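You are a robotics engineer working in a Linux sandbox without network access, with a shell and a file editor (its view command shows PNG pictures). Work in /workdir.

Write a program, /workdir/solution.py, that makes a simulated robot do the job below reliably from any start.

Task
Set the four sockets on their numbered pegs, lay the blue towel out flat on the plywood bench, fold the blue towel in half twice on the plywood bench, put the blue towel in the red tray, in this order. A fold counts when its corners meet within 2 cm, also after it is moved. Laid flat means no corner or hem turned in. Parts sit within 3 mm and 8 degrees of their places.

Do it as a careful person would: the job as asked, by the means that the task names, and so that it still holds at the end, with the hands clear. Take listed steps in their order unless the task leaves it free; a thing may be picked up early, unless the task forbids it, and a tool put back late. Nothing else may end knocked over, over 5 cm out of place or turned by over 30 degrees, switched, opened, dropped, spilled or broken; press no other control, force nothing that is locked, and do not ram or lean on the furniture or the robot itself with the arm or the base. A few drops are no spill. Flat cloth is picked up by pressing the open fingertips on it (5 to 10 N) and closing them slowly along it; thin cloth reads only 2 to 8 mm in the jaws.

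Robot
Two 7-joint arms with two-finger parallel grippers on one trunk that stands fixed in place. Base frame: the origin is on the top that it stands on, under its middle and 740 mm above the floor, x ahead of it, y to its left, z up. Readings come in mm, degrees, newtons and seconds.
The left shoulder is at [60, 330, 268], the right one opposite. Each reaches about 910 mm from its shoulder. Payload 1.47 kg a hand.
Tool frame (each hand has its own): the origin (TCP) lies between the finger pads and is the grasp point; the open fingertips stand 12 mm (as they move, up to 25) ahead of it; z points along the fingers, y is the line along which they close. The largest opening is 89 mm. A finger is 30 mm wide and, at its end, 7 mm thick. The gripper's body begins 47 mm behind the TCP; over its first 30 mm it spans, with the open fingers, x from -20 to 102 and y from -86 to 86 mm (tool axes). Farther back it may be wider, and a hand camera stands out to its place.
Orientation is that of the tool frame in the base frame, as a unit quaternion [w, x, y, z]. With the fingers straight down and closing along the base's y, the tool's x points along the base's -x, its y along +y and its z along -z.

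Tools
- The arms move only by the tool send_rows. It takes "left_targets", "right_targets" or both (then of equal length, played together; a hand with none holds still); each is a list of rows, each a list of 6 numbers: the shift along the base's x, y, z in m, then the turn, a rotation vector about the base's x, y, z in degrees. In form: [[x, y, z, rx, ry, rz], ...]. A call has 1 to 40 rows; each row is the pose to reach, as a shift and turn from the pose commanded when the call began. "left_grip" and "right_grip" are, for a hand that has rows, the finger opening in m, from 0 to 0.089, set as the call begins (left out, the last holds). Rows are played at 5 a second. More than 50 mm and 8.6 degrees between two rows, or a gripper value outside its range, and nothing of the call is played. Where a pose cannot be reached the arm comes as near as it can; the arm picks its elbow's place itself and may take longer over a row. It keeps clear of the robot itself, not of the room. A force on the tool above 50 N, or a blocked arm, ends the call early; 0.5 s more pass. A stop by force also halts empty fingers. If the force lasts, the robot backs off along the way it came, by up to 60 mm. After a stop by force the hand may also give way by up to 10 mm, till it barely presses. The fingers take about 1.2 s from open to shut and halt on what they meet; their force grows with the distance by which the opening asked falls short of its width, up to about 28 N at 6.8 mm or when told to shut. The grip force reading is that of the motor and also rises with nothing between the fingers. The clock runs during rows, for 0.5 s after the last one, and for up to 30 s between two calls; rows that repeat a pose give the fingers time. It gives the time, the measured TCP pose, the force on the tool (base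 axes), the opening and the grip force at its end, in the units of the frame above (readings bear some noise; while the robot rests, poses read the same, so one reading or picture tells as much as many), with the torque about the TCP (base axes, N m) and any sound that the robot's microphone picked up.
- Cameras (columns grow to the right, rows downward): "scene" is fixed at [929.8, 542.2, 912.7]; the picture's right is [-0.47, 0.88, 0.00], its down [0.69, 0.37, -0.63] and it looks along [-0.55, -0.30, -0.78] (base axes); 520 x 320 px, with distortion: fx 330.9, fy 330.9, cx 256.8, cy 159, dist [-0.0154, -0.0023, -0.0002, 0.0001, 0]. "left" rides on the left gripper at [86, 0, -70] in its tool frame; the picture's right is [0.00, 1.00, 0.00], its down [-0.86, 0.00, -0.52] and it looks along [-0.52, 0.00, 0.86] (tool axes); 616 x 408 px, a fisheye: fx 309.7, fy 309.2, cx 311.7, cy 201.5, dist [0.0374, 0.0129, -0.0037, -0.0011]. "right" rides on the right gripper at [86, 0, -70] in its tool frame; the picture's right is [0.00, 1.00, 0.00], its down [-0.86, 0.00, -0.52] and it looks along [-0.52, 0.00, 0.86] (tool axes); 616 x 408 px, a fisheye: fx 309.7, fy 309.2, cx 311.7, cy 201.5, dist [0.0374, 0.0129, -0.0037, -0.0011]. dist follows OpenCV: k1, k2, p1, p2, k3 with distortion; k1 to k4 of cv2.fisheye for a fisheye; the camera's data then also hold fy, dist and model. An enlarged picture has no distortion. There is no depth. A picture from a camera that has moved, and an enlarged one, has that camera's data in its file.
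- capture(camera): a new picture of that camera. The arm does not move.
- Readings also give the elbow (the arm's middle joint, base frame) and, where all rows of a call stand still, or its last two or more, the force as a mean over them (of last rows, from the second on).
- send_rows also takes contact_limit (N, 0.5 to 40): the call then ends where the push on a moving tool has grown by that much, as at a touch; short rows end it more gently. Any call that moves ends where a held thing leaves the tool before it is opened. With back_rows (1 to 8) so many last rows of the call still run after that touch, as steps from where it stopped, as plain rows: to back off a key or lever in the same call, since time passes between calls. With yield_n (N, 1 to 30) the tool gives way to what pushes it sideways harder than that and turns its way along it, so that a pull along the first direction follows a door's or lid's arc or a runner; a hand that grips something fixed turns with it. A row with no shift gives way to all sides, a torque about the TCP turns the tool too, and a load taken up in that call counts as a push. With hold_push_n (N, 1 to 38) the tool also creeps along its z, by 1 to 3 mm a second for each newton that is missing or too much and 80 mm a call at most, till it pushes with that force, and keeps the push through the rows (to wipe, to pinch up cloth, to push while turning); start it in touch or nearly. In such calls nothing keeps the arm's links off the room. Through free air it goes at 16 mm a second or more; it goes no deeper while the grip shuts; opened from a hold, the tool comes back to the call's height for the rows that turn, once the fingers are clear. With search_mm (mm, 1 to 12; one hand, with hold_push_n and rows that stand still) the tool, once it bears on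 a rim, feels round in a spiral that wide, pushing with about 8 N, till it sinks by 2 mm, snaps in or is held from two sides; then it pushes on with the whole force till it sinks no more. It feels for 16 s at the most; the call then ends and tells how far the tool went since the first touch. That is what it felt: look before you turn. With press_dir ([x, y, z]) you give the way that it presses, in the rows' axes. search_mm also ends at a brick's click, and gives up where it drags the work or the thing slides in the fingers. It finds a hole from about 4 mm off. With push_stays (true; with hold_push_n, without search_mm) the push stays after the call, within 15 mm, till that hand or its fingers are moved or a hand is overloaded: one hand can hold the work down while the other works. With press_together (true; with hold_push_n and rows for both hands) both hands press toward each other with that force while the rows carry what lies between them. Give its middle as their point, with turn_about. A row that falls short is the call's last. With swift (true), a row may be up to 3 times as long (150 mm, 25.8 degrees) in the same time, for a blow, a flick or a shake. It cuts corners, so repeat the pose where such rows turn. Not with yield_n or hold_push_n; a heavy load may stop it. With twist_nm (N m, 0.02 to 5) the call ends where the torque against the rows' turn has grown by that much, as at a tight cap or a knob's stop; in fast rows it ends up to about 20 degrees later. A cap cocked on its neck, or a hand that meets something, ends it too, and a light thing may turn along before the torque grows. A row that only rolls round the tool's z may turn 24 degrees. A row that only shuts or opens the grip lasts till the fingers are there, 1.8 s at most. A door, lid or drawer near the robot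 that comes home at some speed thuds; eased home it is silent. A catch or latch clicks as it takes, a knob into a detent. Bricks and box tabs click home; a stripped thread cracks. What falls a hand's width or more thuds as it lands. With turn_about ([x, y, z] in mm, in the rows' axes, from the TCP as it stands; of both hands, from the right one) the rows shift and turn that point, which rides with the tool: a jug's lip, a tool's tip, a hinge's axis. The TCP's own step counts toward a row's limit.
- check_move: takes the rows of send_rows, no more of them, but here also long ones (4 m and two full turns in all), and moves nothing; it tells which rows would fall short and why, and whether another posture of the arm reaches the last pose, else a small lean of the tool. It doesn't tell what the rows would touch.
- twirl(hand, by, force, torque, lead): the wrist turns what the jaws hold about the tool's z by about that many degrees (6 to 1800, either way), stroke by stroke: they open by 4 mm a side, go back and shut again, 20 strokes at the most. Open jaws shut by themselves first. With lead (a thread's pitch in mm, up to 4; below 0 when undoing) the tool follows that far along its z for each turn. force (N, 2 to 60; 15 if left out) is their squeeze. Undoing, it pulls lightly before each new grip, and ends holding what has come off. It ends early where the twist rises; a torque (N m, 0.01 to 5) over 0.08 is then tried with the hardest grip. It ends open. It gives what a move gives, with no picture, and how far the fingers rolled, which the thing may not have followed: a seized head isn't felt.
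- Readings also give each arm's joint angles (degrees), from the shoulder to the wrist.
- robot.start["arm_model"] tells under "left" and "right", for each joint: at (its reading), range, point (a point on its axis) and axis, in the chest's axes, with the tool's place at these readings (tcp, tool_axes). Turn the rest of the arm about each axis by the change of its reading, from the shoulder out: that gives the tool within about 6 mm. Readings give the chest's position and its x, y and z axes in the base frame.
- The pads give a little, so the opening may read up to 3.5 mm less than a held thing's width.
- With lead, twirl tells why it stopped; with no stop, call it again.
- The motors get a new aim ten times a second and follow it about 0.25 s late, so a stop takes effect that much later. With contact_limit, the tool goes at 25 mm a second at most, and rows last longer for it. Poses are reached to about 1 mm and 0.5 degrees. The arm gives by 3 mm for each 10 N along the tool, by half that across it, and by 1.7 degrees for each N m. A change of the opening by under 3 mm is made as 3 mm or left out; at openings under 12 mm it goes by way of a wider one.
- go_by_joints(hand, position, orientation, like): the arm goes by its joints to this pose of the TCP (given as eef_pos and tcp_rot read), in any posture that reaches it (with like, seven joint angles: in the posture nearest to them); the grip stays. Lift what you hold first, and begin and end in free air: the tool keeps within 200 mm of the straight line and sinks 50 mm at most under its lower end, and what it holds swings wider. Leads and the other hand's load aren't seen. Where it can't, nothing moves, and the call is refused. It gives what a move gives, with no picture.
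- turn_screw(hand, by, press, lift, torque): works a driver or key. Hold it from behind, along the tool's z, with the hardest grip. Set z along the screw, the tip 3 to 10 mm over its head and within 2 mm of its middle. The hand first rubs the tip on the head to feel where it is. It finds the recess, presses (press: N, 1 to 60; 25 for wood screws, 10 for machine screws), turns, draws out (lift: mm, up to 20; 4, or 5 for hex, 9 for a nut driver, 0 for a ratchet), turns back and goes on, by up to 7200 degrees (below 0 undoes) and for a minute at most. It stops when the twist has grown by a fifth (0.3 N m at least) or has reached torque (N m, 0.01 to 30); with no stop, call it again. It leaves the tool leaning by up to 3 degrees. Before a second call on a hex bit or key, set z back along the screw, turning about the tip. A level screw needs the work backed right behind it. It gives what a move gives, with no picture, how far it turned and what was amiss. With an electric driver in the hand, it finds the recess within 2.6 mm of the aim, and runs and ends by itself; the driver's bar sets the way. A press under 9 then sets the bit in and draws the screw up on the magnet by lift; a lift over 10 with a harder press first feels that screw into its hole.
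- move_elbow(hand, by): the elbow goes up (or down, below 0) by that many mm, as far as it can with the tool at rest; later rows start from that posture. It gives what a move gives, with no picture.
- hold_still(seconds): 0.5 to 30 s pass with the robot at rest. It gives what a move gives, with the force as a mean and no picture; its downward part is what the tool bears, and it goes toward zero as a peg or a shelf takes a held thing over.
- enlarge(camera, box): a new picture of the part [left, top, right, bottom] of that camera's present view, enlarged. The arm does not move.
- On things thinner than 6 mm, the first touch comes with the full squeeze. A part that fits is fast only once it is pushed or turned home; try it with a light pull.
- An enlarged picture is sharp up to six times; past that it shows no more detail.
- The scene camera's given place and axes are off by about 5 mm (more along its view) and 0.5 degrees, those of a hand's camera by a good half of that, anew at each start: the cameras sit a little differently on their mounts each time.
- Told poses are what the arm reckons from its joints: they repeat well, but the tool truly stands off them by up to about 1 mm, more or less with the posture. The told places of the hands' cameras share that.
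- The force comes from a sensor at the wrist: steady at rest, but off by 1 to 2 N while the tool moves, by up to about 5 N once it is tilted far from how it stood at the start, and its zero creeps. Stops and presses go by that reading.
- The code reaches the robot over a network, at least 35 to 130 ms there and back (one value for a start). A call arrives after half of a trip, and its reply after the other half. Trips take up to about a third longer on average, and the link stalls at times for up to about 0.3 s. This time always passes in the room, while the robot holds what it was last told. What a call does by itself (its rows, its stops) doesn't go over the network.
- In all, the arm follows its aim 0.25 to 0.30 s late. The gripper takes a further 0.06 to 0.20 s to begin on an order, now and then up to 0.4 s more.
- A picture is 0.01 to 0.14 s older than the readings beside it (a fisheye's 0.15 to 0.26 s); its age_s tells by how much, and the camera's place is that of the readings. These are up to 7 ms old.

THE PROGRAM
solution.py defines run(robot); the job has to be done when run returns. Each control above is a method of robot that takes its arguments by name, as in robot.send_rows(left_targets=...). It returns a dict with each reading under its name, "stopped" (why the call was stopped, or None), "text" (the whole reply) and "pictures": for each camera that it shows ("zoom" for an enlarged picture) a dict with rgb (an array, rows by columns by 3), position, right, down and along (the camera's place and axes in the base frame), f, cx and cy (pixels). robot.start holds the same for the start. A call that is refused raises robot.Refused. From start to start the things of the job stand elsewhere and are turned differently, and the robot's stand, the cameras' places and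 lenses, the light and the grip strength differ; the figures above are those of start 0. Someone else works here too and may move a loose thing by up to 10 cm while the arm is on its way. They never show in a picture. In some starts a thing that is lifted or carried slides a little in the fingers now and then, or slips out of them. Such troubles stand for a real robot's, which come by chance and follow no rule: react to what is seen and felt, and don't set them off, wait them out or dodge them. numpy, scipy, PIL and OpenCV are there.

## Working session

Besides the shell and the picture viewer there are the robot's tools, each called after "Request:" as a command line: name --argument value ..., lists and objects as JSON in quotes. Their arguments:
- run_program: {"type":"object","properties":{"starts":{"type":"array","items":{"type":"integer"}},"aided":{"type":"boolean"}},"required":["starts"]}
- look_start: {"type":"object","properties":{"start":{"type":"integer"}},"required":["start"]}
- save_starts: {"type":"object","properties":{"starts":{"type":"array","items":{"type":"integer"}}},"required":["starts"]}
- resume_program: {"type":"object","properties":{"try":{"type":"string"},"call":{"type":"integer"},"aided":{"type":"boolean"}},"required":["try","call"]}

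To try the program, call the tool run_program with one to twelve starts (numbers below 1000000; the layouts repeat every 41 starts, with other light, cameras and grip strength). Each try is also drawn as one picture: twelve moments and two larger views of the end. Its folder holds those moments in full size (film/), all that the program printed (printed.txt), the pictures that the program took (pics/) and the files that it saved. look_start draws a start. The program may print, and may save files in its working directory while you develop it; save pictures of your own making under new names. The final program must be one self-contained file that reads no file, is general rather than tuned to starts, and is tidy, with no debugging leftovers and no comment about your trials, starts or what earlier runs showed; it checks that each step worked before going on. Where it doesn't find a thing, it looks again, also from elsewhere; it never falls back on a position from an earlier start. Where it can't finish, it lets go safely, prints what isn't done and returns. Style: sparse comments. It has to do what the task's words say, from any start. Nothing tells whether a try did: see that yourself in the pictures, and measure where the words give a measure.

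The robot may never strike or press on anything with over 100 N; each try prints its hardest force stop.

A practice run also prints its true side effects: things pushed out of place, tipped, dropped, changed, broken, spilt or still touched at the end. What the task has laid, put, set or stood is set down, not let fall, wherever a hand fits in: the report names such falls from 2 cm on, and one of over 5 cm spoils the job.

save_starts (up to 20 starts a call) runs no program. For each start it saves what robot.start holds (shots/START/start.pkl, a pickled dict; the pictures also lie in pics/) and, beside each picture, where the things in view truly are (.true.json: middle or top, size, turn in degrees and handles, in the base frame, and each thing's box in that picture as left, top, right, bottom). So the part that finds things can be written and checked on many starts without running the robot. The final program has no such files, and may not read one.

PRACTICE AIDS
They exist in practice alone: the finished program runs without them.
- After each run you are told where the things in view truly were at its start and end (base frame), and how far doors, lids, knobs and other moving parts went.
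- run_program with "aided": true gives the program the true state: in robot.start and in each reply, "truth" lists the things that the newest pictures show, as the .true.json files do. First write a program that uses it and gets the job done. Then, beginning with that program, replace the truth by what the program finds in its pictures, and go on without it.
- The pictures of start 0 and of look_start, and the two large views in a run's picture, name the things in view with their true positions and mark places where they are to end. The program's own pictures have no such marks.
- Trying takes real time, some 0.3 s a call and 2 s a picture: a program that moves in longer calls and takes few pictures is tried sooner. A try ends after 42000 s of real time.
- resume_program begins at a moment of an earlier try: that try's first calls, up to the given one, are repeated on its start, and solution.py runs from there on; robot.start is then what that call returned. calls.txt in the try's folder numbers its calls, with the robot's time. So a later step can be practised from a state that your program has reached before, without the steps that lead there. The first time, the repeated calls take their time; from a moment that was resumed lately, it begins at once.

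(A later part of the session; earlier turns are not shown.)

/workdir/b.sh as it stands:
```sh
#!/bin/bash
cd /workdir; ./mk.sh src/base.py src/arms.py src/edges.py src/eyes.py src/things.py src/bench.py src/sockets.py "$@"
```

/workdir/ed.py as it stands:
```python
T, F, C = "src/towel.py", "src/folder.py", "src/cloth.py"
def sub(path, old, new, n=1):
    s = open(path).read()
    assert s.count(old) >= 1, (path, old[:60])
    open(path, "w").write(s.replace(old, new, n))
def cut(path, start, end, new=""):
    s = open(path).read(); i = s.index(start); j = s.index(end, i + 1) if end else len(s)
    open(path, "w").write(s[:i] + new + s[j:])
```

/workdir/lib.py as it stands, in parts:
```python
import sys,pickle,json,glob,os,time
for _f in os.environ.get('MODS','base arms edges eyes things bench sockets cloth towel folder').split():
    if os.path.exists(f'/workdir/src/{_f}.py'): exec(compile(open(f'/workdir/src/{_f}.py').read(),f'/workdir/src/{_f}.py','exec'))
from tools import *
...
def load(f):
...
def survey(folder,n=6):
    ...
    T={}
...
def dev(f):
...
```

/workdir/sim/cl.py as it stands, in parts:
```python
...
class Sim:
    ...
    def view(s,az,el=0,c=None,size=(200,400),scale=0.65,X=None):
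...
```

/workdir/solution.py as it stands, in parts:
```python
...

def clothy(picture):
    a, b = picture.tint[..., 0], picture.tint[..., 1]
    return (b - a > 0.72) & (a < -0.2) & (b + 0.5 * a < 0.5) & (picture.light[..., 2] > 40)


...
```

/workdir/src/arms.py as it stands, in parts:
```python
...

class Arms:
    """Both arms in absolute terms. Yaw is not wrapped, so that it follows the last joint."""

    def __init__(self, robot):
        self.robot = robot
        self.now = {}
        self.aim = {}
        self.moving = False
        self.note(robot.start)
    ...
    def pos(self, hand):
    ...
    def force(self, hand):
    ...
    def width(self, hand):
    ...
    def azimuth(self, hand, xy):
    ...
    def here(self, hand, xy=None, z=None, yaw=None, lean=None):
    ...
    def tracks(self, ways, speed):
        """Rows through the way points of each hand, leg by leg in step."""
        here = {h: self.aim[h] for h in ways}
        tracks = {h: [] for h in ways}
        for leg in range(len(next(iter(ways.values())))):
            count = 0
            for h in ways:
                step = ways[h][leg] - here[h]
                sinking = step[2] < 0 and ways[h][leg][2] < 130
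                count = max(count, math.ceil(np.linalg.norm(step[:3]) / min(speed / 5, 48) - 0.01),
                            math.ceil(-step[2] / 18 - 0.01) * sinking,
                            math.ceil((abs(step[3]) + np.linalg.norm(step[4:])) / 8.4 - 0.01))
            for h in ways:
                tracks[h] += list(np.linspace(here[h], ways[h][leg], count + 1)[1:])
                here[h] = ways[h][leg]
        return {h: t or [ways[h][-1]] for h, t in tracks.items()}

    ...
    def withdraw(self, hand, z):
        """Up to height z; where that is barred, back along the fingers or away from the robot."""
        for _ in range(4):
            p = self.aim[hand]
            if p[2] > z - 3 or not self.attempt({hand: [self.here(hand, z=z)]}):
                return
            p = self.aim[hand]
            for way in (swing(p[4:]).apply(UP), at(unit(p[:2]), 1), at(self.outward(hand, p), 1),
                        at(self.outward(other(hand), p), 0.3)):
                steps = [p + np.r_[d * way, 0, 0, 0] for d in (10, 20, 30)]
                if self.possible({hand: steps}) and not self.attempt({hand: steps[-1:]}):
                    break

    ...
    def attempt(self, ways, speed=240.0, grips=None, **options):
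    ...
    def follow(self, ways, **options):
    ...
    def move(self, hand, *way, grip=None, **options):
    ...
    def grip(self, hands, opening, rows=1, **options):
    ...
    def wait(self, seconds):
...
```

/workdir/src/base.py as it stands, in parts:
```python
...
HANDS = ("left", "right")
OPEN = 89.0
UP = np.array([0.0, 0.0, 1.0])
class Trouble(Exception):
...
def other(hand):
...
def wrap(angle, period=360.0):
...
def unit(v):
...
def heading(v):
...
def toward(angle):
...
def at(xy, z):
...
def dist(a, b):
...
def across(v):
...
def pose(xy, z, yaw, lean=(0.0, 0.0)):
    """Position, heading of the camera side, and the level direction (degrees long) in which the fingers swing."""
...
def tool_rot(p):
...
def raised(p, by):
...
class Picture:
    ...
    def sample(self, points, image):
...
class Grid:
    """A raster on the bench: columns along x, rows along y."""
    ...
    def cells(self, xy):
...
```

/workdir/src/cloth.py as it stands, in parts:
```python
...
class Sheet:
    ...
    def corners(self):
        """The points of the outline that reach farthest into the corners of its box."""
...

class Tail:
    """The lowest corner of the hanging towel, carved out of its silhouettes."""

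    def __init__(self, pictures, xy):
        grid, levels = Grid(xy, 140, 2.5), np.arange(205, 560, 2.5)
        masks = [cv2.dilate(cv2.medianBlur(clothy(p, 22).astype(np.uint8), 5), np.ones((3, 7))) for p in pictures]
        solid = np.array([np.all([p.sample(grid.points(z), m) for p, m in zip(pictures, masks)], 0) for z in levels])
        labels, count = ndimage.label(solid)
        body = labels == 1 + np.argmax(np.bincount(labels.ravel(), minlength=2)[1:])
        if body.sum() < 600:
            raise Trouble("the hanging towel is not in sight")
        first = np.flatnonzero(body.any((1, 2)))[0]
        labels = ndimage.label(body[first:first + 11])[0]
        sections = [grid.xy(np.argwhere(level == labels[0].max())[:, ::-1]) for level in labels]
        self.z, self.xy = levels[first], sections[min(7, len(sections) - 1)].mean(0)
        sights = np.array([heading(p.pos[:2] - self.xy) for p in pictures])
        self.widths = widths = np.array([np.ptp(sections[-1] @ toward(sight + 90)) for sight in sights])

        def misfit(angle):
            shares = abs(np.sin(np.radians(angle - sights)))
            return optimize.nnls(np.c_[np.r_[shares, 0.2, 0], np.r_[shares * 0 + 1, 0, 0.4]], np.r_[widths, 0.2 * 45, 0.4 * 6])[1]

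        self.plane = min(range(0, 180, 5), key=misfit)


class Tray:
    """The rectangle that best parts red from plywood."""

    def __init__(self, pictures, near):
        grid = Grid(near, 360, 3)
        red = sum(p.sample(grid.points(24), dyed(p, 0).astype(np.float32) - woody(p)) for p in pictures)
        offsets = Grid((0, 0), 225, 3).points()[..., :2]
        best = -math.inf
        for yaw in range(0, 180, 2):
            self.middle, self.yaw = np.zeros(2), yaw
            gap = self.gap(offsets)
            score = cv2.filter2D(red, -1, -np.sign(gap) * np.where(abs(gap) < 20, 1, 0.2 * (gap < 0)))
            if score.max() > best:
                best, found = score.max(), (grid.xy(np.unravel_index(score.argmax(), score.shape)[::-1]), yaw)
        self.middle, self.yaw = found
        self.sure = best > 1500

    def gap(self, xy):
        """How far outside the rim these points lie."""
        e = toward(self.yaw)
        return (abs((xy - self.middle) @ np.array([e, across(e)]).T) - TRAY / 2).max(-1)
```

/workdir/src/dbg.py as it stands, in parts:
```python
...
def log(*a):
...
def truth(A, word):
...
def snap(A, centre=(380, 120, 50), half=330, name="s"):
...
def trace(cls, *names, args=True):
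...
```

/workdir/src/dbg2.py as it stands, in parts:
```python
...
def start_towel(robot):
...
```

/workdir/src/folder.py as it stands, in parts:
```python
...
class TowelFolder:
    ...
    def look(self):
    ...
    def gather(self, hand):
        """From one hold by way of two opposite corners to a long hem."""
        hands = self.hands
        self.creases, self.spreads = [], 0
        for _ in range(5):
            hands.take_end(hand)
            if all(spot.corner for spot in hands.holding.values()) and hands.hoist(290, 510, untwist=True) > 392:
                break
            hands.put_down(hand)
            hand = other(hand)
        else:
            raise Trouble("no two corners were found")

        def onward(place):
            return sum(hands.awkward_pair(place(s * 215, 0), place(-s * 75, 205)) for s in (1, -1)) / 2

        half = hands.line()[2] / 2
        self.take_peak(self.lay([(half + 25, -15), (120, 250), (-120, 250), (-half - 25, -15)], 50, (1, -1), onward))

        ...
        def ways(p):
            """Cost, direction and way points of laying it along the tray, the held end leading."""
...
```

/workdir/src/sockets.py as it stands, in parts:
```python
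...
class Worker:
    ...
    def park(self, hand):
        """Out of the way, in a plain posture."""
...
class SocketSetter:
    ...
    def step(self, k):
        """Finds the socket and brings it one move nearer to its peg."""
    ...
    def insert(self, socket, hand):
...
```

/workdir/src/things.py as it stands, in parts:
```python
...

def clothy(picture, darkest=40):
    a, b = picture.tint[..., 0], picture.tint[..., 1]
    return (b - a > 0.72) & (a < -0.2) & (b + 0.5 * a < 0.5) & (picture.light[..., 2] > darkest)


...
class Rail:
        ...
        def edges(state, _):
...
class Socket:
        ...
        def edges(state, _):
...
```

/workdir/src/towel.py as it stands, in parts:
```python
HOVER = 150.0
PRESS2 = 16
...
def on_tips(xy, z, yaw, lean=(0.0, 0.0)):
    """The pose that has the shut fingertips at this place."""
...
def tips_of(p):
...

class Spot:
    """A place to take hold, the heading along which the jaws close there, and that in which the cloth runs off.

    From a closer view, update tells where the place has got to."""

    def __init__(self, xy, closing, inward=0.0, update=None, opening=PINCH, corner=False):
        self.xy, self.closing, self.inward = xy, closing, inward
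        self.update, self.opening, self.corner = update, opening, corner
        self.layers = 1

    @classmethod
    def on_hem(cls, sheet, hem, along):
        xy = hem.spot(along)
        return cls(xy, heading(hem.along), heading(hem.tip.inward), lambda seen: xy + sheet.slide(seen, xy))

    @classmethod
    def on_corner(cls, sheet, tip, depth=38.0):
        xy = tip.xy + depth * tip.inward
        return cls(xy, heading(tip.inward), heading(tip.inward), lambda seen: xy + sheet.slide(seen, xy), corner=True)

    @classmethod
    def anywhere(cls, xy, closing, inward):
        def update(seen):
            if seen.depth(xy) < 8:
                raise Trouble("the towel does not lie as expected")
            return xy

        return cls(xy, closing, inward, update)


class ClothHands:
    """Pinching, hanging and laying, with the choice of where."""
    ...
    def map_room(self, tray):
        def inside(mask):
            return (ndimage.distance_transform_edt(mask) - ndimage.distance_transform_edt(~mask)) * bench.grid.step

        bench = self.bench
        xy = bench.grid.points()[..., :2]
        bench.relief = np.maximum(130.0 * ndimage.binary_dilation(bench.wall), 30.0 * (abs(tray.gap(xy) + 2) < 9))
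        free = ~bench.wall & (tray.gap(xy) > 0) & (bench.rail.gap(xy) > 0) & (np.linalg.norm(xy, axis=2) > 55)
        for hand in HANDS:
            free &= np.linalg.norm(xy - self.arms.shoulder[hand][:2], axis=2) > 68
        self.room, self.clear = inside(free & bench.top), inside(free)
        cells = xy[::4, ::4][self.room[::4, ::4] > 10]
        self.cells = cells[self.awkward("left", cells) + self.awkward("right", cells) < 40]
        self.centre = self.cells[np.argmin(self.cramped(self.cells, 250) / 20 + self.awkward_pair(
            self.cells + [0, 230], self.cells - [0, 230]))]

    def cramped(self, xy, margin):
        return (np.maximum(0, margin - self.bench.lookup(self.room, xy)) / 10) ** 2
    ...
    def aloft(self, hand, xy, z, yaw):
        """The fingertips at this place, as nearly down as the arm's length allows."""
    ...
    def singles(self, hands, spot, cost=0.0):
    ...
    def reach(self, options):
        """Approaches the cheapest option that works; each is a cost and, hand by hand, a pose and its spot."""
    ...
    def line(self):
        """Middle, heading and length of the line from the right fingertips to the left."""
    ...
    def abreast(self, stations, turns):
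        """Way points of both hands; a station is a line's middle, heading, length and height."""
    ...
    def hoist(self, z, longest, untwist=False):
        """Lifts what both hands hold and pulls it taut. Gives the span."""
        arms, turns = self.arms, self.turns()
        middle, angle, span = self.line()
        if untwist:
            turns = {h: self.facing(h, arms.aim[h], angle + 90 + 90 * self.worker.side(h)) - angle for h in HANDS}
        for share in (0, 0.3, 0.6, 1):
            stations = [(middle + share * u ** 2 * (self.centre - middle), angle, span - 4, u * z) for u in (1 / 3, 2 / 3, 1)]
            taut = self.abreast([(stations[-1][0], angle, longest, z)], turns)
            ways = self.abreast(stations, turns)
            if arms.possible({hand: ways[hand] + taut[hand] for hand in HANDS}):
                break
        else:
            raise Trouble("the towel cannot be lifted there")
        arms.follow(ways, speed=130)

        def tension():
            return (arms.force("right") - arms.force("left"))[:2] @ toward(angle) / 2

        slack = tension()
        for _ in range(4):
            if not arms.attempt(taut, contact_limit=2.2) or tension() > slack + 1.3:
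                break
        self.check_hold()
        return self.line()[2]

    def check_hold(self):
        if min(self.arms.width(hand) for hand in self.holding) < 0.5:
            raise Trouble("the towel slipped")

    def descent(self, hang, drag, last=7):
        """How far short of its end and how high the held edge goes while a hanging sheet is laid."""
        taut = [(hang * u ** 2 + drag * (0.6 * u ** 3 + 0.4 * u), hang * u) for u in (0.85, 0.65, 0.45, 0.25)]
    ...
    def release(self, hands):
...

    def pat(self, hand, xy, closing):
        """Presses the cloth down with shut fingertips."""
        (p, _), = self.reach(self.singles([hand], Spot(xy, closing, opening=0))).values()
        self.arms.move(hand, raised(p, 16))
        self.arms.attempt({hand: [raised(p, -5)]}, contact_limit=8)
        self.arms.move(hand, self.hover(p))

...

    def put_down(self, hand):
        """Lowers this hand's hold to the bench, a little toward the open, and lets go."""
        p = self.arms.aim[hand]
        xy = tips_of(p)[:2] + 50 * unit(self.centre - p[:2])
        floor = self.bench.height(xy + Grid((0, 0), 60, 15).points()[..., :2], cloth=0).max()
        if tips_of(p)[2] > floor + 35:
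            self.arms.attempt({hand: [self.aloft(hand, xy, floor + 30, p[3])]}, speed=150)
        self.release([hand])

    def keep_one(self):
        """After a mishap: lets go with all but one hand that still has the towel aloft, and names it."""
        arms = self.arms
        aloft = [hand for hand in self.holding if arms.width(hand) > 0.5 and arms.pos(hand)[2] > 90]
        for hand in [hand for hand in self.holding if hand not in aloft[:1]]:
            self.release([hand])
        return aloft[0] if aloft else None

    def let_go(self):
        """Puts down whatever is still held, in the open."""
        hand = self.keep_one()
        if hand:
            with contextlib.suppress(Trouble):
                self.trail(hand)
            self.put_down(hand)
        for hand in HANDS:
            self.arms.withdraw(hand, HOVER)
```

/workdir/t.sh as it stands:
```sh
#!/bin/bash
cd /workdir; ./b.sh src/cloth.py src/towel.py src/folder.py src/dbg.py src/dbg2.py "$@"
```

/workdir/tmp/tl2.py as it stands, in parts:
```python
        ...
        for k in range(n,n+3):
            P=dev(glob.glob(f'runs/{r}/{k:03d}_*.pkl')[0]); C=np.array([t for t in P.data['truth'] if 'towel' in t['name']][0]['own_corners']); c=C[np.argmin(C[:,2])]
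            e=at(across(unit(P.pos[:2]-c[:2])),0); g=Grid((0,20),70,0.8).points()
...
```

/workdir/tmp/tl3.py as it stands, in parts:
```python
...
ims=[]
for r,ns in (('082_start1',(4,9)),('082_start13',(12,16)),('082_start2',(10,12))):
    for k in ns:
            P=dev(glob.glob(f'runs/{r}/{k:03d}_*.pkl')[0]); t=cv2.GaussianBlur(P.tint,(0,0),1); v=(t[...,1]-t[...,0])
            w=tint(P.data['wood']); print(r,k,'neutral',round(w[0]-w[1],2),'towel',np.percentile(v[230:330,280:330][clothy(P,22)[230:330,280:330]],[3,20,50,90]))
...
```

View /workdir/tmp/m.png

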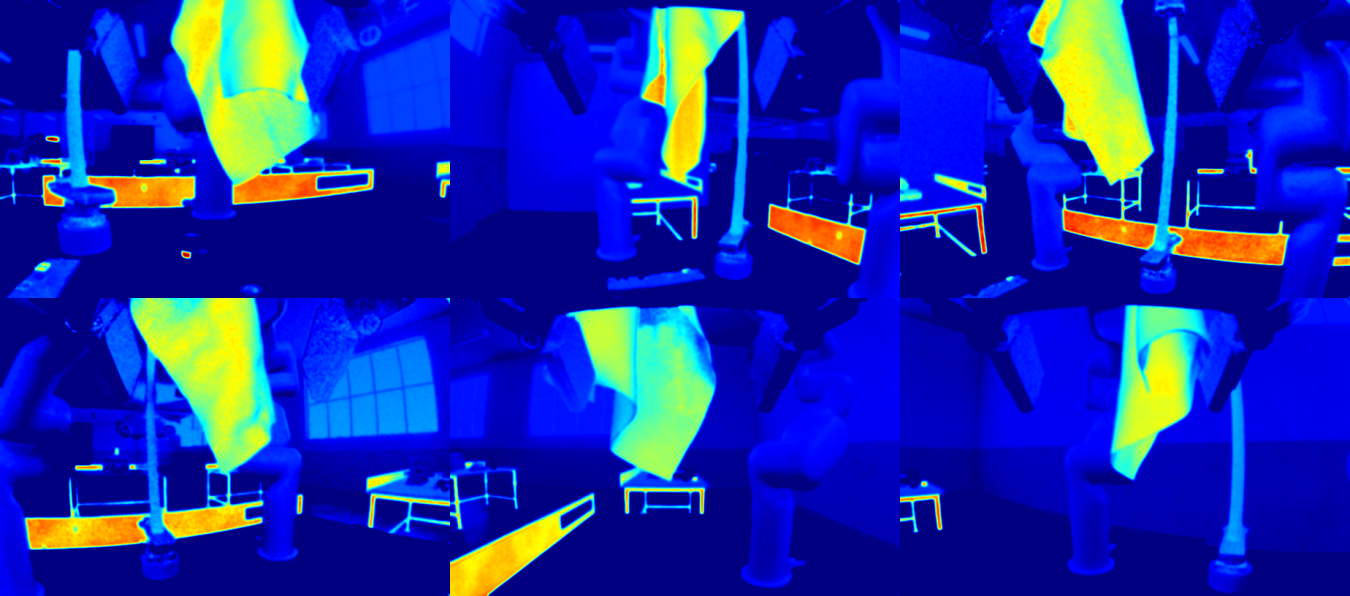

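```bash
cd /workdir && python3 - <<'E'
from ed import *
sub('src/things.py','def clothy(picture, darkest=40):','def clothy(picture):')
sub('src/things.py','(picture.light[..., 2] > darkest)','(picture.light[..., 2] > 40)')
cut(C,'class Tail:','class Tray:','''class Profile:
    """The hanging towel's lowest point as seen from a little below, and the slopes of its two edges."""

    def __init__(self, picture, near):
        blue = cv2.GaussianBlur(picture.tint @ np.float32([-1, 1]), (0, 0), 1) * (picture.rgb.min(2) < 200)
        core = cv2.morphologyEx((blue > 0.88).astype(np.uint8), cv2.MORPH_OPEN, np.ones((3, 3)))
        mask = ndimage.binary_dilation(core, iterations=8, mask=blue > 0.72).astype(np.uint8)
        self.eye, facing = picture.pos, at(across(unit(picture.pos[:2] - near)), 0)
        upright = Grid((0, self.eye[2] + 135), (180, 130), 1).points()
        points = at(near, 0) + upright[..., :1] * facing + upright[..., 1:2] * UP
        labels = ndimage.label(picture.sample(points, mask))[0]
        body = labels == 1 + np.argmax(np.bincount(labels.ravel(), minlength=2)[1:])
        self.seen = body.sum() > 1200 and not body[0].any()
        if self.seen:
            row = np.flatnonzero(body.any(1))[0]
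            tip = points[row][body[row]].mean(0)
            self.ray = unit(tip - self.eye)
            self.right = at(unit(across(self.ray)), 0)
            self.up = np.cross(self.ray, self.right)
            angles = np.radians(np.arange(-100, 101, 2))
            ring = tip + 22 * (np.outer(np.sin(angles), self.right) + np.outer(np.cos(angles), self.up))
            covered = angles[picture.sample(ring[None], mask)[0] > 0]
            self.slopes = covered[[0, -1]] if len(covered) else np.zeros(2)


class Tail:
    """The square corner that best explains some profiles: its tip, a point just inside it and the heading of its plane."""

    def __init__(self, profiles, near):
        flats = [np.eye(3) - np.outer(p.ray, p.ray) for p in profiles]
        prior = np.diag([1e-3, 1e-3, 0])
        self.tip = np.linalg.solve(sum(flats) + prior, sum(f @ p.eye for f, p in zip(flats, profiles)) + prior @ at(near, 0))
        self.doubt = max(np.linalg.norm(f @ (self.tip - p.eye)) for f, p in zip(flats, profiles))
        tilts = range(-40, 41, 8)
        guesses = np.array(list(itertools.product(range(0, 180, 5), tilts, tilts, (29, 37, 45))))
        turns, half = Rotation.from_euler("ZXY", guesses[:, :3], degrees=True), np.radians(guesses[:, 3])
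        hems = np.array([turns.apply(np.c_[side * np.sin(half), 0 * half, np.cos(half)]) for side in (1, -1)])
        cost = (((guesses[:, 1:] - [0, 0, 45]) / [15, 15, 8]) ** 2).sum(1)
        for p in profiles:
            slopes = np.sort(np.arctan2(hems @ p.right, hems @ p.up), axis=0)
            cost += 3 * np.log1p(((slopes.T - p.slopes) / 0.2) ** 2).sum(1)
        best = np.argmin(cost)
        self.plane, self.hold = guesses[best, 0], self.tip + 19 * unit(hems[:, best].sum(0))
        self.guess, self.cost = guesses[best], cost[best]


''')
E
cat > tmp/tl.py <<'E'
import sys; sys.path.insert(0,'/workdir')
from lib import *
import lib
exec(open('src/cloth.py').read().replace('self.eye[2] + 135','self.eye[2] + 95'))
for r,ns in (('082_start1',(7,)),('082_start13',(10,14)),('082_start2',(10,))):
    for n in ns:
        Ps=[dev(glob.glob(f'runs/{r}/{k:03d}_*.pkl')[0]) for k in range(n,n+3)]
        C=np.array([t for t in Ps[1].data['truth'] if 'towel' in t['name']][0]['own_corners']); t0=time.time(); near=np.array([290,10.])
        pr=[Profile(P,near) for P in Ps]; pr=[p for p in pr if p.seen]
        if not pr: continue
        T=Tail(pr,near); print(r,n,len(pr),C[np.argmin(C[:,2])],T.tip,T.doubt,T.guess,T.cost,[np.degrees(p.slopes) for p in pr],round(time.time()-t0,1))
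E
python3 tmp/tl.py; cat sim/d1.txt
```

```text
082_start1 7 2 [312.  12. 263.] [311.37  12.9  263.46] 0.1776821148894834 [125   8   8  45] 1.0857564515310119 [array([-36.,  26.]), array([-52.,  32.])] 0.2
082_start13 14 3 [315.  -8. 273.] [320.84  -6.78 282.65] 12.869343657466358 [65 -8  0 45] 16.637702872040656 [array([-8., 34.]), array([-58.,  24.]), array([-42.,  74.])] 0.2
082_start2 10 3 [ 262. -104.  260.] [312.78 -64.79 265.98] 17.700722636842286 [120 -16 -16  45] 16.602943169372534 [array([-100.,   12.]), array([-34.,  68.]), array([-28.,  58.])] 0.2
1 [('vert', 0, [[230, 257], [231, 258]]), ('vert', 1, [[250, 250], [250, 250]]), ('flat', 0, [[207, 56], [214, -9]]), ('flat', 1, [[233, 253], [234, 253]])]
0 [('vert', 0, [[259, 141], [259, 140]]), ('vert', 1, [[253, 145], [254, 171]]), ('flat', 0, [[241, 248], [249, 250]]), ('flat', 1, [[251, 146], [252, 148]])]
```

```bash
cd /workdir && pkill -f d1.py; python3 - <<'E'
from ed import *
cut(T,'    def pat(self','    def put_down','''    def dangle(self, hand, z=HIGH, turn=0):
        """Lets the towel hang from level fingers, high over the open bench."""
        way = turn - 80 * self.worker.side(hand)
        return on_tips(self.spot, z, way, 95 * toward(way))

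    def find_tail(self, hand, tip):
        """Goes round the hanging towel's lower end, camera down. Gives nothing if that is out of view."""
        profiles = []
        for yaw in self.worker.side(hand) * np.array([95, 65, 35]):
            self.arms.move(hand, beside(tip - 22 * UP, yaw, 60, 160), grip=OPEN)
            profile = Profile(self.eyes.look(hand), tip[:2])
            if profile.seen:
                profiles.append(profile)
                tail = Tail(profiles, tip[:2])
                tip = np.clip(tail.tip, at(self.spot - 130, LOW), at(self.spot + 130, LOW + 150))
            elif not profiles:
                break
        return tail if len(profiles) > 1 and dist(tail.tip, tip) < 25 else None

    def catch(self, hand):
        """Hangs the towel up and takes its lowest corner flat between the other hand's pads, which leaves no crease."""
        arms, free = self.arms, other(hand)
        middle, z, turn, tip = 60 * self.worker.side(free), HIGH, 0, at(self.spot, LOW)
        self.worker.park(free)
        arms.move(hand, raised(arms.aim[hand], max(0, 200 - arms.aim[hand][2])))
        for _ in range(9):
            if dist(arms.aim[hand], self.dangle(hand, z, turn)) > 1:
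                arms.move(hand, self.dangle(hand, z, turn), speed=200)
                arms.wait(2)
            self.check_hold()
            tail = self.find_tail(free, tip)
            if not tail:
                z, tip = z - 130 if z > HIGH - 200 else HIGH, at(self.spot, LOW)
                arms.move(free, beside(tip, arms.aim[free][3], 60, 220))
                continue
            askew, tip = wrap(middle - tail.plane, 180), tail.tip
            if tail.doubt < 7 and abs(askew) < 48:
                yaw = middle - np.clip(askew, -35, 35)
                arms.move(free, beside(tail.hold - 45 * UP, yaw, 85, 150), beside(tail.hold - 45 * UP, yaw, 108, 60))
                arms.move(free, beside(tail.hold, yaw, 108, 5), speed=90)
                arms.grip(free, 0)
                if arms.width(free) > 0.5:
                    self.holding[free] = Spot(tail.hold, yaw, 180, corner=True)
                    return
                arms.move(free, beside(tail.hold - 45 * UP, yaw, 85, 150), grip=OPEN)
            else:
                more = min((np.clip(turn + askew + k, -45, 45) - turn for k in (0, 180, -180)), key=lambda t: abs(wrap(askew - t, 180)))
                turn, tip = turn + more, at(self.spot, 0) + Rotation.from_euler("z", more, degrees=True).apply(tip - at(self.spot, 0))
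        raise Trouble("no corner was caught")

    def level(self, upper):
        """Brings both holds side by side, fingers down, by turning the line between them."""
        arms, lower, side = self.arms, other(upper), self.worker.side(upper)
        half = 0.4 * dist(arms.aim[upper][:3], arms.aim[lower][:3]) * toward(90 * side)
        arms.follow({upper: [pose(self.spot + 0.8 * half, 540, 0, 45 * toward(-50 * side)), pose(self.spot + half, 340, 90 * side)],
                     lower: [beside(at(self.spot - 0.7 * half, 340), -75 * side, 55, 0), pose(self.spot - half, 340, -90 * side)]}, speed=200)
        self.check_hold()

''')
sub(T,'class Spot:','''def beside(point, yaw, lean, back):
    """Camera down, the fingers toward this point from where yaw heads."""
    return pose(point[:2] + back * toward(yaw), point[2], yaw, -lean * toward(yaw))


class Spot:''')
sub(T,'HOVER = 150.0','HOVER, LOW, HIGH = 150.0, 295.0, 860.0')
sub(T,'''self.cells - [0, 230]))]
''','''self.cells - [0, 230]))]
        self.spot = self.cells[np.argmin(self.cramped(self.cells, 220) + (((self.cells - [300, 0]) / 14) ** 2).sum(1))]
''')
cut(T,'    def put_down','    def keep_one','')
cut(T,'    def let_go',None,'''    def let_go(self):
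        """Puts down whatever is still held, in the open."""
        arms, hand = self.arms, self.keep_one()
        if hand:
            way = unit(self.centre - arms.shoulder[other(hand)][:2])
            arms.attempt({hand: [self.aloft(hand, self.centre + t * way, z, arms.azimuth(hand, self.centre))
                                 for t, z in ((-60, 520), (70, 40))]}, speed=200)
            self.release([hand])
        for hand in HANDS:
            arms.withdraw(hand, HOVER)
''')
cut(T,'''        arms.follow(ways, speed=130)

        def tension''','    def check_hold','''        arms.follow(ways, speed=130)
        return self.tauten(longest)

    def tauten(self, longest):
        arms, (middle, angle, _) = self.arms, self.line()
        taut = self.abreast([(middle, angle, longest, tips_of(arms.aim["left"])[2])], self.turns())

        def tension():
            return (arms.force("right") - arms.force("left"))[:2] @ toward(angle) / 2

        slack = tension()
        for _ in range(4):
            if not arms.attempt(taut, contact_limit=2.2) or tension() > slack + 1.3:
                break
        self.check_hold()
        return self.line()[2]

''')
cut(F,'''        for _ in range(5):
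            hands.take_end''','''        else:
            raise Trouble("no two''','''        for _ in range(4):
            hands.catch(hand)
            hands.level(hand)
            if hands.holding[hand].corner and hands.tauten(520) > 480:
                break
            hands.release([hand])
            hand = other(hand)
''')
sub('src/arms.py','''math.ceil((abs(step[3]) + np.linalg.norm(step[4:])) / 8.4 - 0.01))''','''math.ceil(turn_rate(here[h], ways[h][leg]) / 8.3 - 0.01))''')
sub('src/arms.py','class Arms:','''def turn_rate(a, b):
    """By how much the tool would turn from a to b at its highest rate on the way."""
    rots = [tool_rot(p) for p in np.linspace(a, b, 13)]
    return 12 * math.degrees(max((r * s.inv()).magnitude() for r, s in zip(rots, rots[1:])))


class Arms:''')
E
cat > exp/e51.py <<'E'
_f1 = _fmt
def _fmt(v):
    if isinstance(v, Tail): return f"Tail({v.tip.round()} d{v.doubt:.1f} {v.guess} c{v.cost:.0f})"
    return _f1(v)
trace(ClothHands, "find_tail", "tauten", args=False)
_ft = ClothHands.find_tail
def _ft2(self, *a):
    r = _ft(self, *a)
    if truth(self.arms, "towel"): C = corners(self.arms); log("    TAIL", C[np.argsort(C[:, 2])[:2]].astype(int).tolist(), "hold z", max(self.arms.aim[h][2] for h in HANDS).round())
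    return r
ClothHands.find_tail = _ft2
E
cat > exp/e52.py <<'E'
def depths(A, tag):
    A.wait(0.5); snap(A, at(SP[0], 220), 330)
    if truth(A, "towel"): C = corners(A); C = C[np.argsort(C[:, 1])]; log("DEPTH", tag, (340 - C[1:3, 2]).tolist(), "x", C[1:3, 0].tolist())
SP = []
def run(robot):
    F = start_towel(robot); H, A, W = F.hands, F.arms, F.worker; SP.append(H.spot)
    try:
        sheet = F.look(); xy = sheet.line.mean(0)
        (hand, (p, spot)), = H.reach(H.singles(HANDS, Spot(xy, heading(sheet.axis), opening=50))).items()
        A.move(hand, raised(p, 22)); A.grip(hand, 0); H.holding[hand] = spot
        for _ in range(3):
            H.catch(hand); H.level(hand)
            if H.holding[hand].corner and H.tauten(520) > 480: break
            H.release([hand]); hand = other(hand)
        depths(A, "first"); base = dict(A.aim)
        for a, b in ((-70, -70), (-70, 40), (40, 40), (40, -70), (0, 0)):
            A.follow({h: [base[h] + [0, 0, 0, 0, k, 0]] for h, k in zip(HANDS, (a, b))}); depths(A, (a, b))
    except Trouble as e:
        log("TROUBLE", e)
E
./t.sh exp/e51.py exp/e52.py
```

```text
(no output)
```

Request:
run_program --starts '[1,13,2,0,7,12,21,3]' --aided true

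```text
start 1: the program crashed; ended at 0 s after 0 calls; force stops 0; side effects: none; picture: runs/083_start1/film.png
truly, at the start (base frame, mm): thirteen millimetre socket middle [214.0, 53.0, 19.0], turned 105.0 degrees; seventeen millimetre socket middle [307.0, 3.0, 19.0], turned -24.0 degrees; nineteen millimetre socket middle [269.0, -128.0, 19.0], turned 45.0 degrees; twenty-four millimetre socket middle [165.0, 97.0, 19.0], turned -89.0 degrees; blue towel middle [378.0, 228.0, 15.0], its own corners [[322.0, 214.0, 1.0], [474.0, 193.0, 1.0], [456.0, 256.0, 13.0], [237.0, 257.0, 1.0]], 25% lying open; plywood bench top [318.0, 247.0, 0.0], turned 45.0 degrees; red tray top [630.0, 457.0, 4.0], turned 27.0 degrees; red tray middle [630.0, 457.0, 15.0], turned 27.0 degrees
truly, at the end (base frame, mm): thirteen millimetre socket middle [214.0, 53.0, 19.0], turned 105.0 degrees; seventeen millimetre socket middle [307.0, 3.0, 19.0], turned -24.0 degrees; nineteen millimetre socket middle [269.0, -128.0, 19.0], turned 45.0 degrees; twenty-four millimetre socket middle [165.0, 97.0, 19.0], turned -89.0 degrees; blue towel middle [378.0, 228.0, 15.0], its own corners [[322.0, 214.0, 1.0], [474.0, 193.0, 1.0], [456.0, 256.0, 13.0], [237.0, 257.0, 1.0]], 25% lying open; plywood bench top [318.0, 247.0, 0.0], turned 45.0 degrees; red tray top [630.0, 457.0, 4.0], turned 27.0 degrees; red tray middle [630.0, 457.0, 15.0], turned 27.0 degrees
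Traceback (most recent call last):
  File "solution.py", line 2313, in <module>
    trace(ClothHands, "find_end", args=False)
    ~~~~~^^^^^^^^^^^^^^^^^^^^^^^^^^^^^^^^^^^^
  File "solution.py", line 2231, in trace
    f = cls.__dict__[name]
        ~~~~~~~~~~~~^^^^^^
KeyError: 'find_end'

start 13: the program crashed; ended at 0 s after 0 calls; force stops 0; side effects: none; picture: runs/083_start13/film.png
truly, at the start (base frame, mm): thirteen millimetre socket middle [444.0, -233.0, 19.0], turned 101.0 degrees; seventeen millimetre socket middle [431.0, -165.0, 19.0], turned -53.0 degrees; nineteen millimetre socket middle [367.0, -175.0, 19.0], turned -102.0 degrees; twenty-four millimetre socket middle [262.0, -132.0, 19.0], turned -151.0 degrees; blue towel middle [294.0, 134.0, 15.0], its own corners [[261.0, 77.0, 2.0], [385.0, 172.0, 1.0], [333.0, 204.0, 15.0], [176.0, 36.0, 1.0]], 25% lying open; plywood bench top [150.0, 100.0, 0.0], turned 90.0 degrees; red tray top [254.0, 539.0, 4.0], turned 78.0 degrees; red tray middle [254.0, 539.0, 15.0], turned 78.0 degrees
truly, at the end (base frame, mm): thirteen millimetre socket middle [444.0, -233.0, 19.0], turned 101.0 degrees; seventeen millimetre socket middle [431.0, -165.0, 19.0], turned -53.0 degrees; nineteen millimetre socket middle [367.0, -175.0, 19.0], turned -102.0 degrees; twenty-four millimetre socket middle [262.0, -132.0, 19.0], turned -151.0 degrees; blue towel middle [294.0, 134.0, 15.0], its own corners [[261.0, 77.0, 2.0], [385.0, 172.0, 1.0], [333.0, 204.0, 15.0], [176.0, 36.0, 1.0]], 25% lying open; plywood bench top [150.0, 100.0, 0.0], turned 90.0 degrees; red tray top [254.0, 539.0, 4.0], turned 78.0 degrees; red tray middle [254.0, 539.0, 15.0], turned 78.0 degrees
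Traceback (most recent call last):
  File "solution.py", line 2313, in <module>
    trace(ClothHands, "find_end", args=False)
    ~~~~~^^^^^^^^^^^^^^^^^^^^^^^^^^^^^^^^^^^^
  File "solution.py", line 2231, in trace
    f = cls.__dict__[name]
        ~~~~~~~~~~~~^^^^^^
KeyError: 'find_end'

start 2: the program crashed; ended at 0 s after 0 calls; force stops 0; side effects: none; picture: runs/083_start2/film.png
truly, at the start (base frame, mm): thirteen millimetre socket middle [350.0, 121.0, 19.0], turned 144.0 degrees; seventeen millimetre socket middle [129.0, 98.0, 19.0], turned 173.0 degrees; nineteen millimetre socket middle [217.0, -82.0, 19.0], turned 142.0 degrees; twenty-four millimetre socket middle [267.0, -21.0, 19.0], turned 171.0 degrees; blue towel middle [246.0, -216.0, 15.0], its own corners [[253.0, -162.0, 1.0], [166.0, -295.0, 1.0], [230.0, -305.0, 19.0], [325.0, -88.0, 1.0]], 26% lying open; plywood bench top [300.0, -250.0, 0.0], turned -90.0 degrees; red tray top [208.0, -663.0, 4.0], turned -92.0 degrees; red tray middle [208.0, -663.0, 15.0], turned -92.0 degrees
truly, at the end (base frame, mm): thirteen millimetre socket middle [350.0, 121.0, 19.0], turned 144.0 degrees; seventeen millimetre socket middle [129.0, 98.0, 19.0], turned 173.0 degrees; nineteen millimetre socket middle [217.0, -82.0, 19.0], turned 142.0 degrees; twenty-four millimetre socket middle [267.0, -21.0, 19.0], turned 171.0 degrees; blue towel middle [246.0, -216.0, 15.0], its own corners [[253.0, -162.0, 1.0], [166.0, -295.0, 1.0], [230.0, -305.0, 19.0], [325.0, -88.0, 1.0]], 26% lying open; plywood bench top [300.0, -250.0, 0.0], turned -90.0 degrees; red tray top [208.0, -663.0, 4.0], turned -92.0 degrees; red tray middle [208.0, -663.0, 15.0], turned -92.0 degrees
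Traceback (most recent call last):
  File "solution.py", line 2313, in <module>
    trace(ClothHands, "find_end", args=False)
    ~~~~~^^^^^^^^^^^^^^^^^^^^^^^^^^^^^^^^^^^^
  File "solution.py", line 2231, in trace
    f = cls.__dict__[name]
        ~~~~~~~~~~~~^^^^^^
KeyError: 'find_end'

start 0: the program crashed; ended at 0 s after 0 calls; force stops 0; side effects: none; picture: runs/083_start0/film.png
truly, at the start (base frame, mm): thirteen millimetre socket middle [221.0, 5.0, 19.0], turned 171.0 degrees; seventeen millimetre socket middle [188.0, -43.0, 19.0], turned -121.0 degrees; nineteen millimetre socket middle [294.0, -32.0, 19.0], turned 137.0 degrees; twenty-four millimetre socket middle [128.0, 136.0, 19.0], turned -59.0 degrees; blue towel middle [443.0, 139.0, 16.0], its own corners [[408.0, 83.0, 1.0], [549.0, 162.0, 1.0], [514.0, 208.0, 23.0], [303.0, 75.0, 1.0]], 28% lying open; plywood bench top [318.0, 247.0, 0.0], turned 45.0 degrees; red tray top [542.0, 450.0, 4.0], turned 56.0 degrees; red tray middle [542.0, 450.0, 15.0], turned 56.0 degrees
truly, at the end (base frame, mm): thirteen millimetre socket middle [221.0, 5.0, 19.0], turned 171.0 degrees; seventeen millimetre socket middle [188.0, -43.0, 19.0], turned -121.0 degrees; nineteen millimetre socket middle [294.0, -32.0, 19.0], turned 137.0 degrees; twenty-four millimetre socket middle [128.0, 136.0, 19.0], turned -59.0 degrees; blue towel middle [443.0, 139.0, 16.0], its own corners [[408.0, 83.0, 1.0], [549.0, 162.0, 1.0], [514.0, 208.0, 23.0], [303.0, 75.0, 1.0]], 28% lying open; plywood bench top [318.0, 247.0, 0.0], turned 45.0 degrees; red tray top [542.0, 450.0, 4.0], turned 56.0 degrees; red tray middle [542.0, 450.0, 15.0], turned 56.0 degrees
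Traceback (most recent call last):
  File "solution.py", line 2313, in <module>
    trace(ClothHands, "find_end", args=False)
    ~~~~~^^^^^^^^^^^^^^^^^^^^^^^^^^^^^^^^^^^^
  File "solution.py", line 2231, in trace
    f = cls.__dict__[name]
        ~~~~~~~~~~~~^^^^^^
KeyError: 'find_end'

start 7: the program crashed; ended at 0 s after 0 calls; force stops 0; side effects: none; picture: runs/083_start7/film.png
truly, at the start (base frame, mm): thirteen millimetre socket middle [75.0, 16.0, 19.0], turned 43.0 degrees; seventeen millimetre socket middle [285.0, -185.0, 19.0], turned -86.0 degrees; nineteen millimetre socket middle [129.0, 147.0, 19.0], turned 145.0 degrees; twenty-four millimetre socket middle [236.0, -88.0, 19.0], turned -150.0 degrees; blue towel middle [381.0, 144.0, 16.0], its own corners [[342.0, 88.0, 1.0], [489.0, 168.0, 1.0], [450.0, 202.0, 24.0], [233.0, 94.0, 1.0]], 26% lying open; plywood bench top [318.0, 247.0, 0.0], turned 45.0 degrees; red tray top [602.0, 400.0, 4.0], turned 60.0 degrees; red tray middle [602.0, 400.0, 15.0], turned 60.0 degrees
truly, at the end (base frame, mm): thirteen millimetre socket middle [75.0, 16.0, 19.0], turned 43.0 degrees; seventeen millimetre socket middle [285.0, -185.0, 19.0], turned -86.0 degrees; nineteen millimetre socket middle [129.0, 147.0, 19.0], turned 145.0 degrees; twenty-four millimetre socket middle [236.0, -88.0, 19.0], turned -150.0 degrees; blue towel middle [381.0, 144.0, 16.0], its own corners [[342.0, 88.0, 1.0], [489.0, 168.0, 1.0], [450.0, 202.0, 24.0], [233.0, 94.0, 1.0]], 26% lying open; plywood bench top [318.0, 247.0, 0.0], turned 45.0 degrees; red tray top [602.0, 400.0, 4.0], turned 60.0 degrees; red tray middle [602.0, 400.0, 15.0], turned 60.0 degrees
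Traceback (most recent call last):
  File "solution.py", line 2313, in <module>
    trace(ClothHands, "find_end", args=False)
    ~~~~~^^^^^^^^^^^^^^^^^^^^^^^^^^^^^^^^^^^^
  File "solution.py", line 2231, in trace
    f = cls.__dict__[name]
        ~~~~~~~~~~~~^^^^^^
KeyError: 'find_end'

start 12: the program crashed; ended at 0 s after 0 calls; force stops 0; side effects: none; picture: runs/083_start12/film.png
truly, at the start (base frame, mm): thirteen millimetre socket middle [83.0, 152.0, 19.0], turned -66.0 degrees; seventeen millimetre socket middle [284.0, 19.0, 19.0], turned 42.0 degrees; nineteen millimetre socket middle [172.0, -24.0, 19.0], turned 4.0 degrees; twenty-four millimetre socket middle [104.0, -234.0, 19.0], turned -85.0 degrees; blue towel middle [453.0, 164.0, 20.0], its own corners [[422.0, 130.0, 1.0], [567.0, 170.0, 1.0], [521.0, 231.0, 13.0], [301.0, 167.0, 1.0]], 26% lying open; plywood bench top [318.0, 247.0, 0.0], turned 45.0 degrees; red tray top [655.0, 463.0, 4.0], turned 50.0 degrees; red tray middle [655.0, 463.0, 15.0], turned 50.0 degrees
truly, at the end (base frame, mm): thirteen millimetre socket middle [83.0, 152.0, 19.0], turned -66.0 degrees; seventeen millimetre socket middle [284.0, 19.0, 19.0], turned 42.0 degrees; nineteen millimetre socket middle [172.0, -24.0, 19.0], turned 4.0 degrees; twenty-four millimetre socket middle [104.0, -234.0, 19.0], turned -85.0 degrees; blue towel middle [453.0, 164.0, 20.0], its own corners [[422.0, 130.0, 1.0], [567.0, 170.0, 1.0], [521.0, 231.0, 13.0], [301.0, 167.0, 1.0]], 26% lying open; plywood bench top [318.0, 247.0, 0.0], turned 45.0 degrees; red tray top [655.0, 463.0, 4.0], turned 50.0 degrees; red tray middle [655.0, 463.0, 15.0], turned 50.0 degrees
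Traceback (most recent call last):
  File "solution.py", line 2313, in <module>
    trace(ClothHands, "find_end", args=False)
    ~~~~~^^^^^^^^^^^^^^^^^^^^^^^^^^^^^^^^^^^^
  File "solution.py", line 2231, in trace
    f = cls.__dict__[name]
        ~~~~~~~~~~~~^^^^^^
KeyError: 'find_end'

start 21: the program crashed; ended at 0 s after 0 calls; force stops 0; side effects: none; picture: runs/083_start21/film.png
truly, at the start (base frame, mm): thirteen millimetre socket middle [201.0, -143.0, 19.0], turned -180.0 degrees; seventeen millimetre socket middle [111.0, -35.0, 19.0], turned -163.0 degrees; nineteen millimetre socket middle [179.0, -80.0, 19.0], turned 21.0 degrees; twenty-four millimetre socket middle [3.0, -168.0, 19.0], turned 146.0 degrees; blue towel middle [233.0, 107.0, 15.0], its own corners [[260.0, 45.0, 1.0], [274.0, 206.0, 1.0], [219.0, 193.0, 26.0], [201.0, -44.0, 1.0]], 26% lying open; plywood bench top [150.0, 100.0, 0.0], turned 90.0 degrees; red tray top [193.0, 534.0, 4.0], turned 83.0 degrees
truly, at the end (base frame, mm): thirteen millimetre socket middle [201.0, -143.0, 19.0], turned -180.0 degrees; seventeen millimetre socket middle [111.0, -35.0, 19.0], turned -163.0 degrees; nineteen millimetre socket middle [179.0, -80.0, 19.0], turned 21.0 degrees; twenty-four millimetre socket middle [3.0, -168.0, 19.0], turned 146.0 degrees; blue towel middle [233.0, 107.0, 15.0], its own corners [[260.0, 45.0, 1.0], [274.0, 206.0, 1.0], [219.0, 193.0, 26.0], [201.0, -44.0, 1.0]], 26% lying open; plywood bench top [150.0, 100.0, 0.0], turned 90.0 degrees; red tray top [193.0, 534.0, 4.0], turned 83.0 degrees
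Traceback (most recent call last):
  File "solution.py", line 2313, in <module>
    trace(ClothHands, "find_end", args=False)
    ~~~~~^^^^^^^^^^^^^^^^^^^^^^^^^^^^^^^^^^^^
  File "solution.py", line 2231, in trace
    f = cls.__dict__[name]
        ~~~~~~~~~~~~^^^^^^
KeyError: 'find_end'

start 3: the program crashed; ended at 0 s after 0 calls; force stops 0; side effects: none; picture: runs/083_start3/film.png
truly, at the start (base frame, mm): thirteen millimetre socket middle [334.0, -87.0, 19.0], turned -30.0 degrees; seventeen millimetre socket middle [231.0, 64.0, 19.0], turned 93.0 degrees; nineteen millimetre socket middle [351.0, 40.0, 19.0], turned 35.0 degrees; twenty-four millimetre socket middle [140.0, -26.0, 19.0], turned 165.0 degrees; blue towel middle [390.0, 137.0, 18.0], its own corners [[348.0, 77.0, 3.0], [497.0, 156.0, 1.0], [451.0, 201.0, 21.0], [238.0, 85.0, 1.0]], 24% lying open; plywood bench top [318.0, 247.0, 0.0], turned 45.0 degrees; red tray top [616.0, 393.0, 4.0], turned 26.0 degrees; red tray middle [616.0, 393.0, 15.0], turned 26.0 degrees
truly, at the end (base frame, mm): thirteen millimetre socket middle [334.0, -87.0, 19.0], turned -30.0 degrees; seventeen millimetre socket middle [231.0, 64.0, 19.0], turned 93.0 degrees; nineteen millimetre socket middle [351.0, 40.0, 19.0], turned 35.0 degrees; twenty-four millimetre socket middle [140.0, -26.0, 19.0], turned 165.0 degrees; blue towel middle [390.0, 137.0, 18.0], its own corners [[348.0, 77.0, 3.0], [497.0, 156.0, 1.0], [451.0, 201.0, 21.0], [238.0, 85.0, 1.0]], 24% lying open; plywood bench top [318.0, 247.0, 0.0], turned 45.0 degrees; red tray top [616.0, 393.0, 4.0], turned 26.0 degrees; red tray middle [616.0, 393.0, 15.0], turned 26.0 degrees
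Traceback (most recent call last):
  File "solution.py", line 2313, in <module>
    trace(ClothHands, "find_end", args=False)
    ~~~~~^^^^^^^^^^^^^^^^^^^^^^^^^^^^^^^^^^^^
  File "solution.py", line 2231, in trace
    f = cls.__dict__[name]
        ~~~~~~~~~~~~^^^^^^
KeyError: 'find_end'
```

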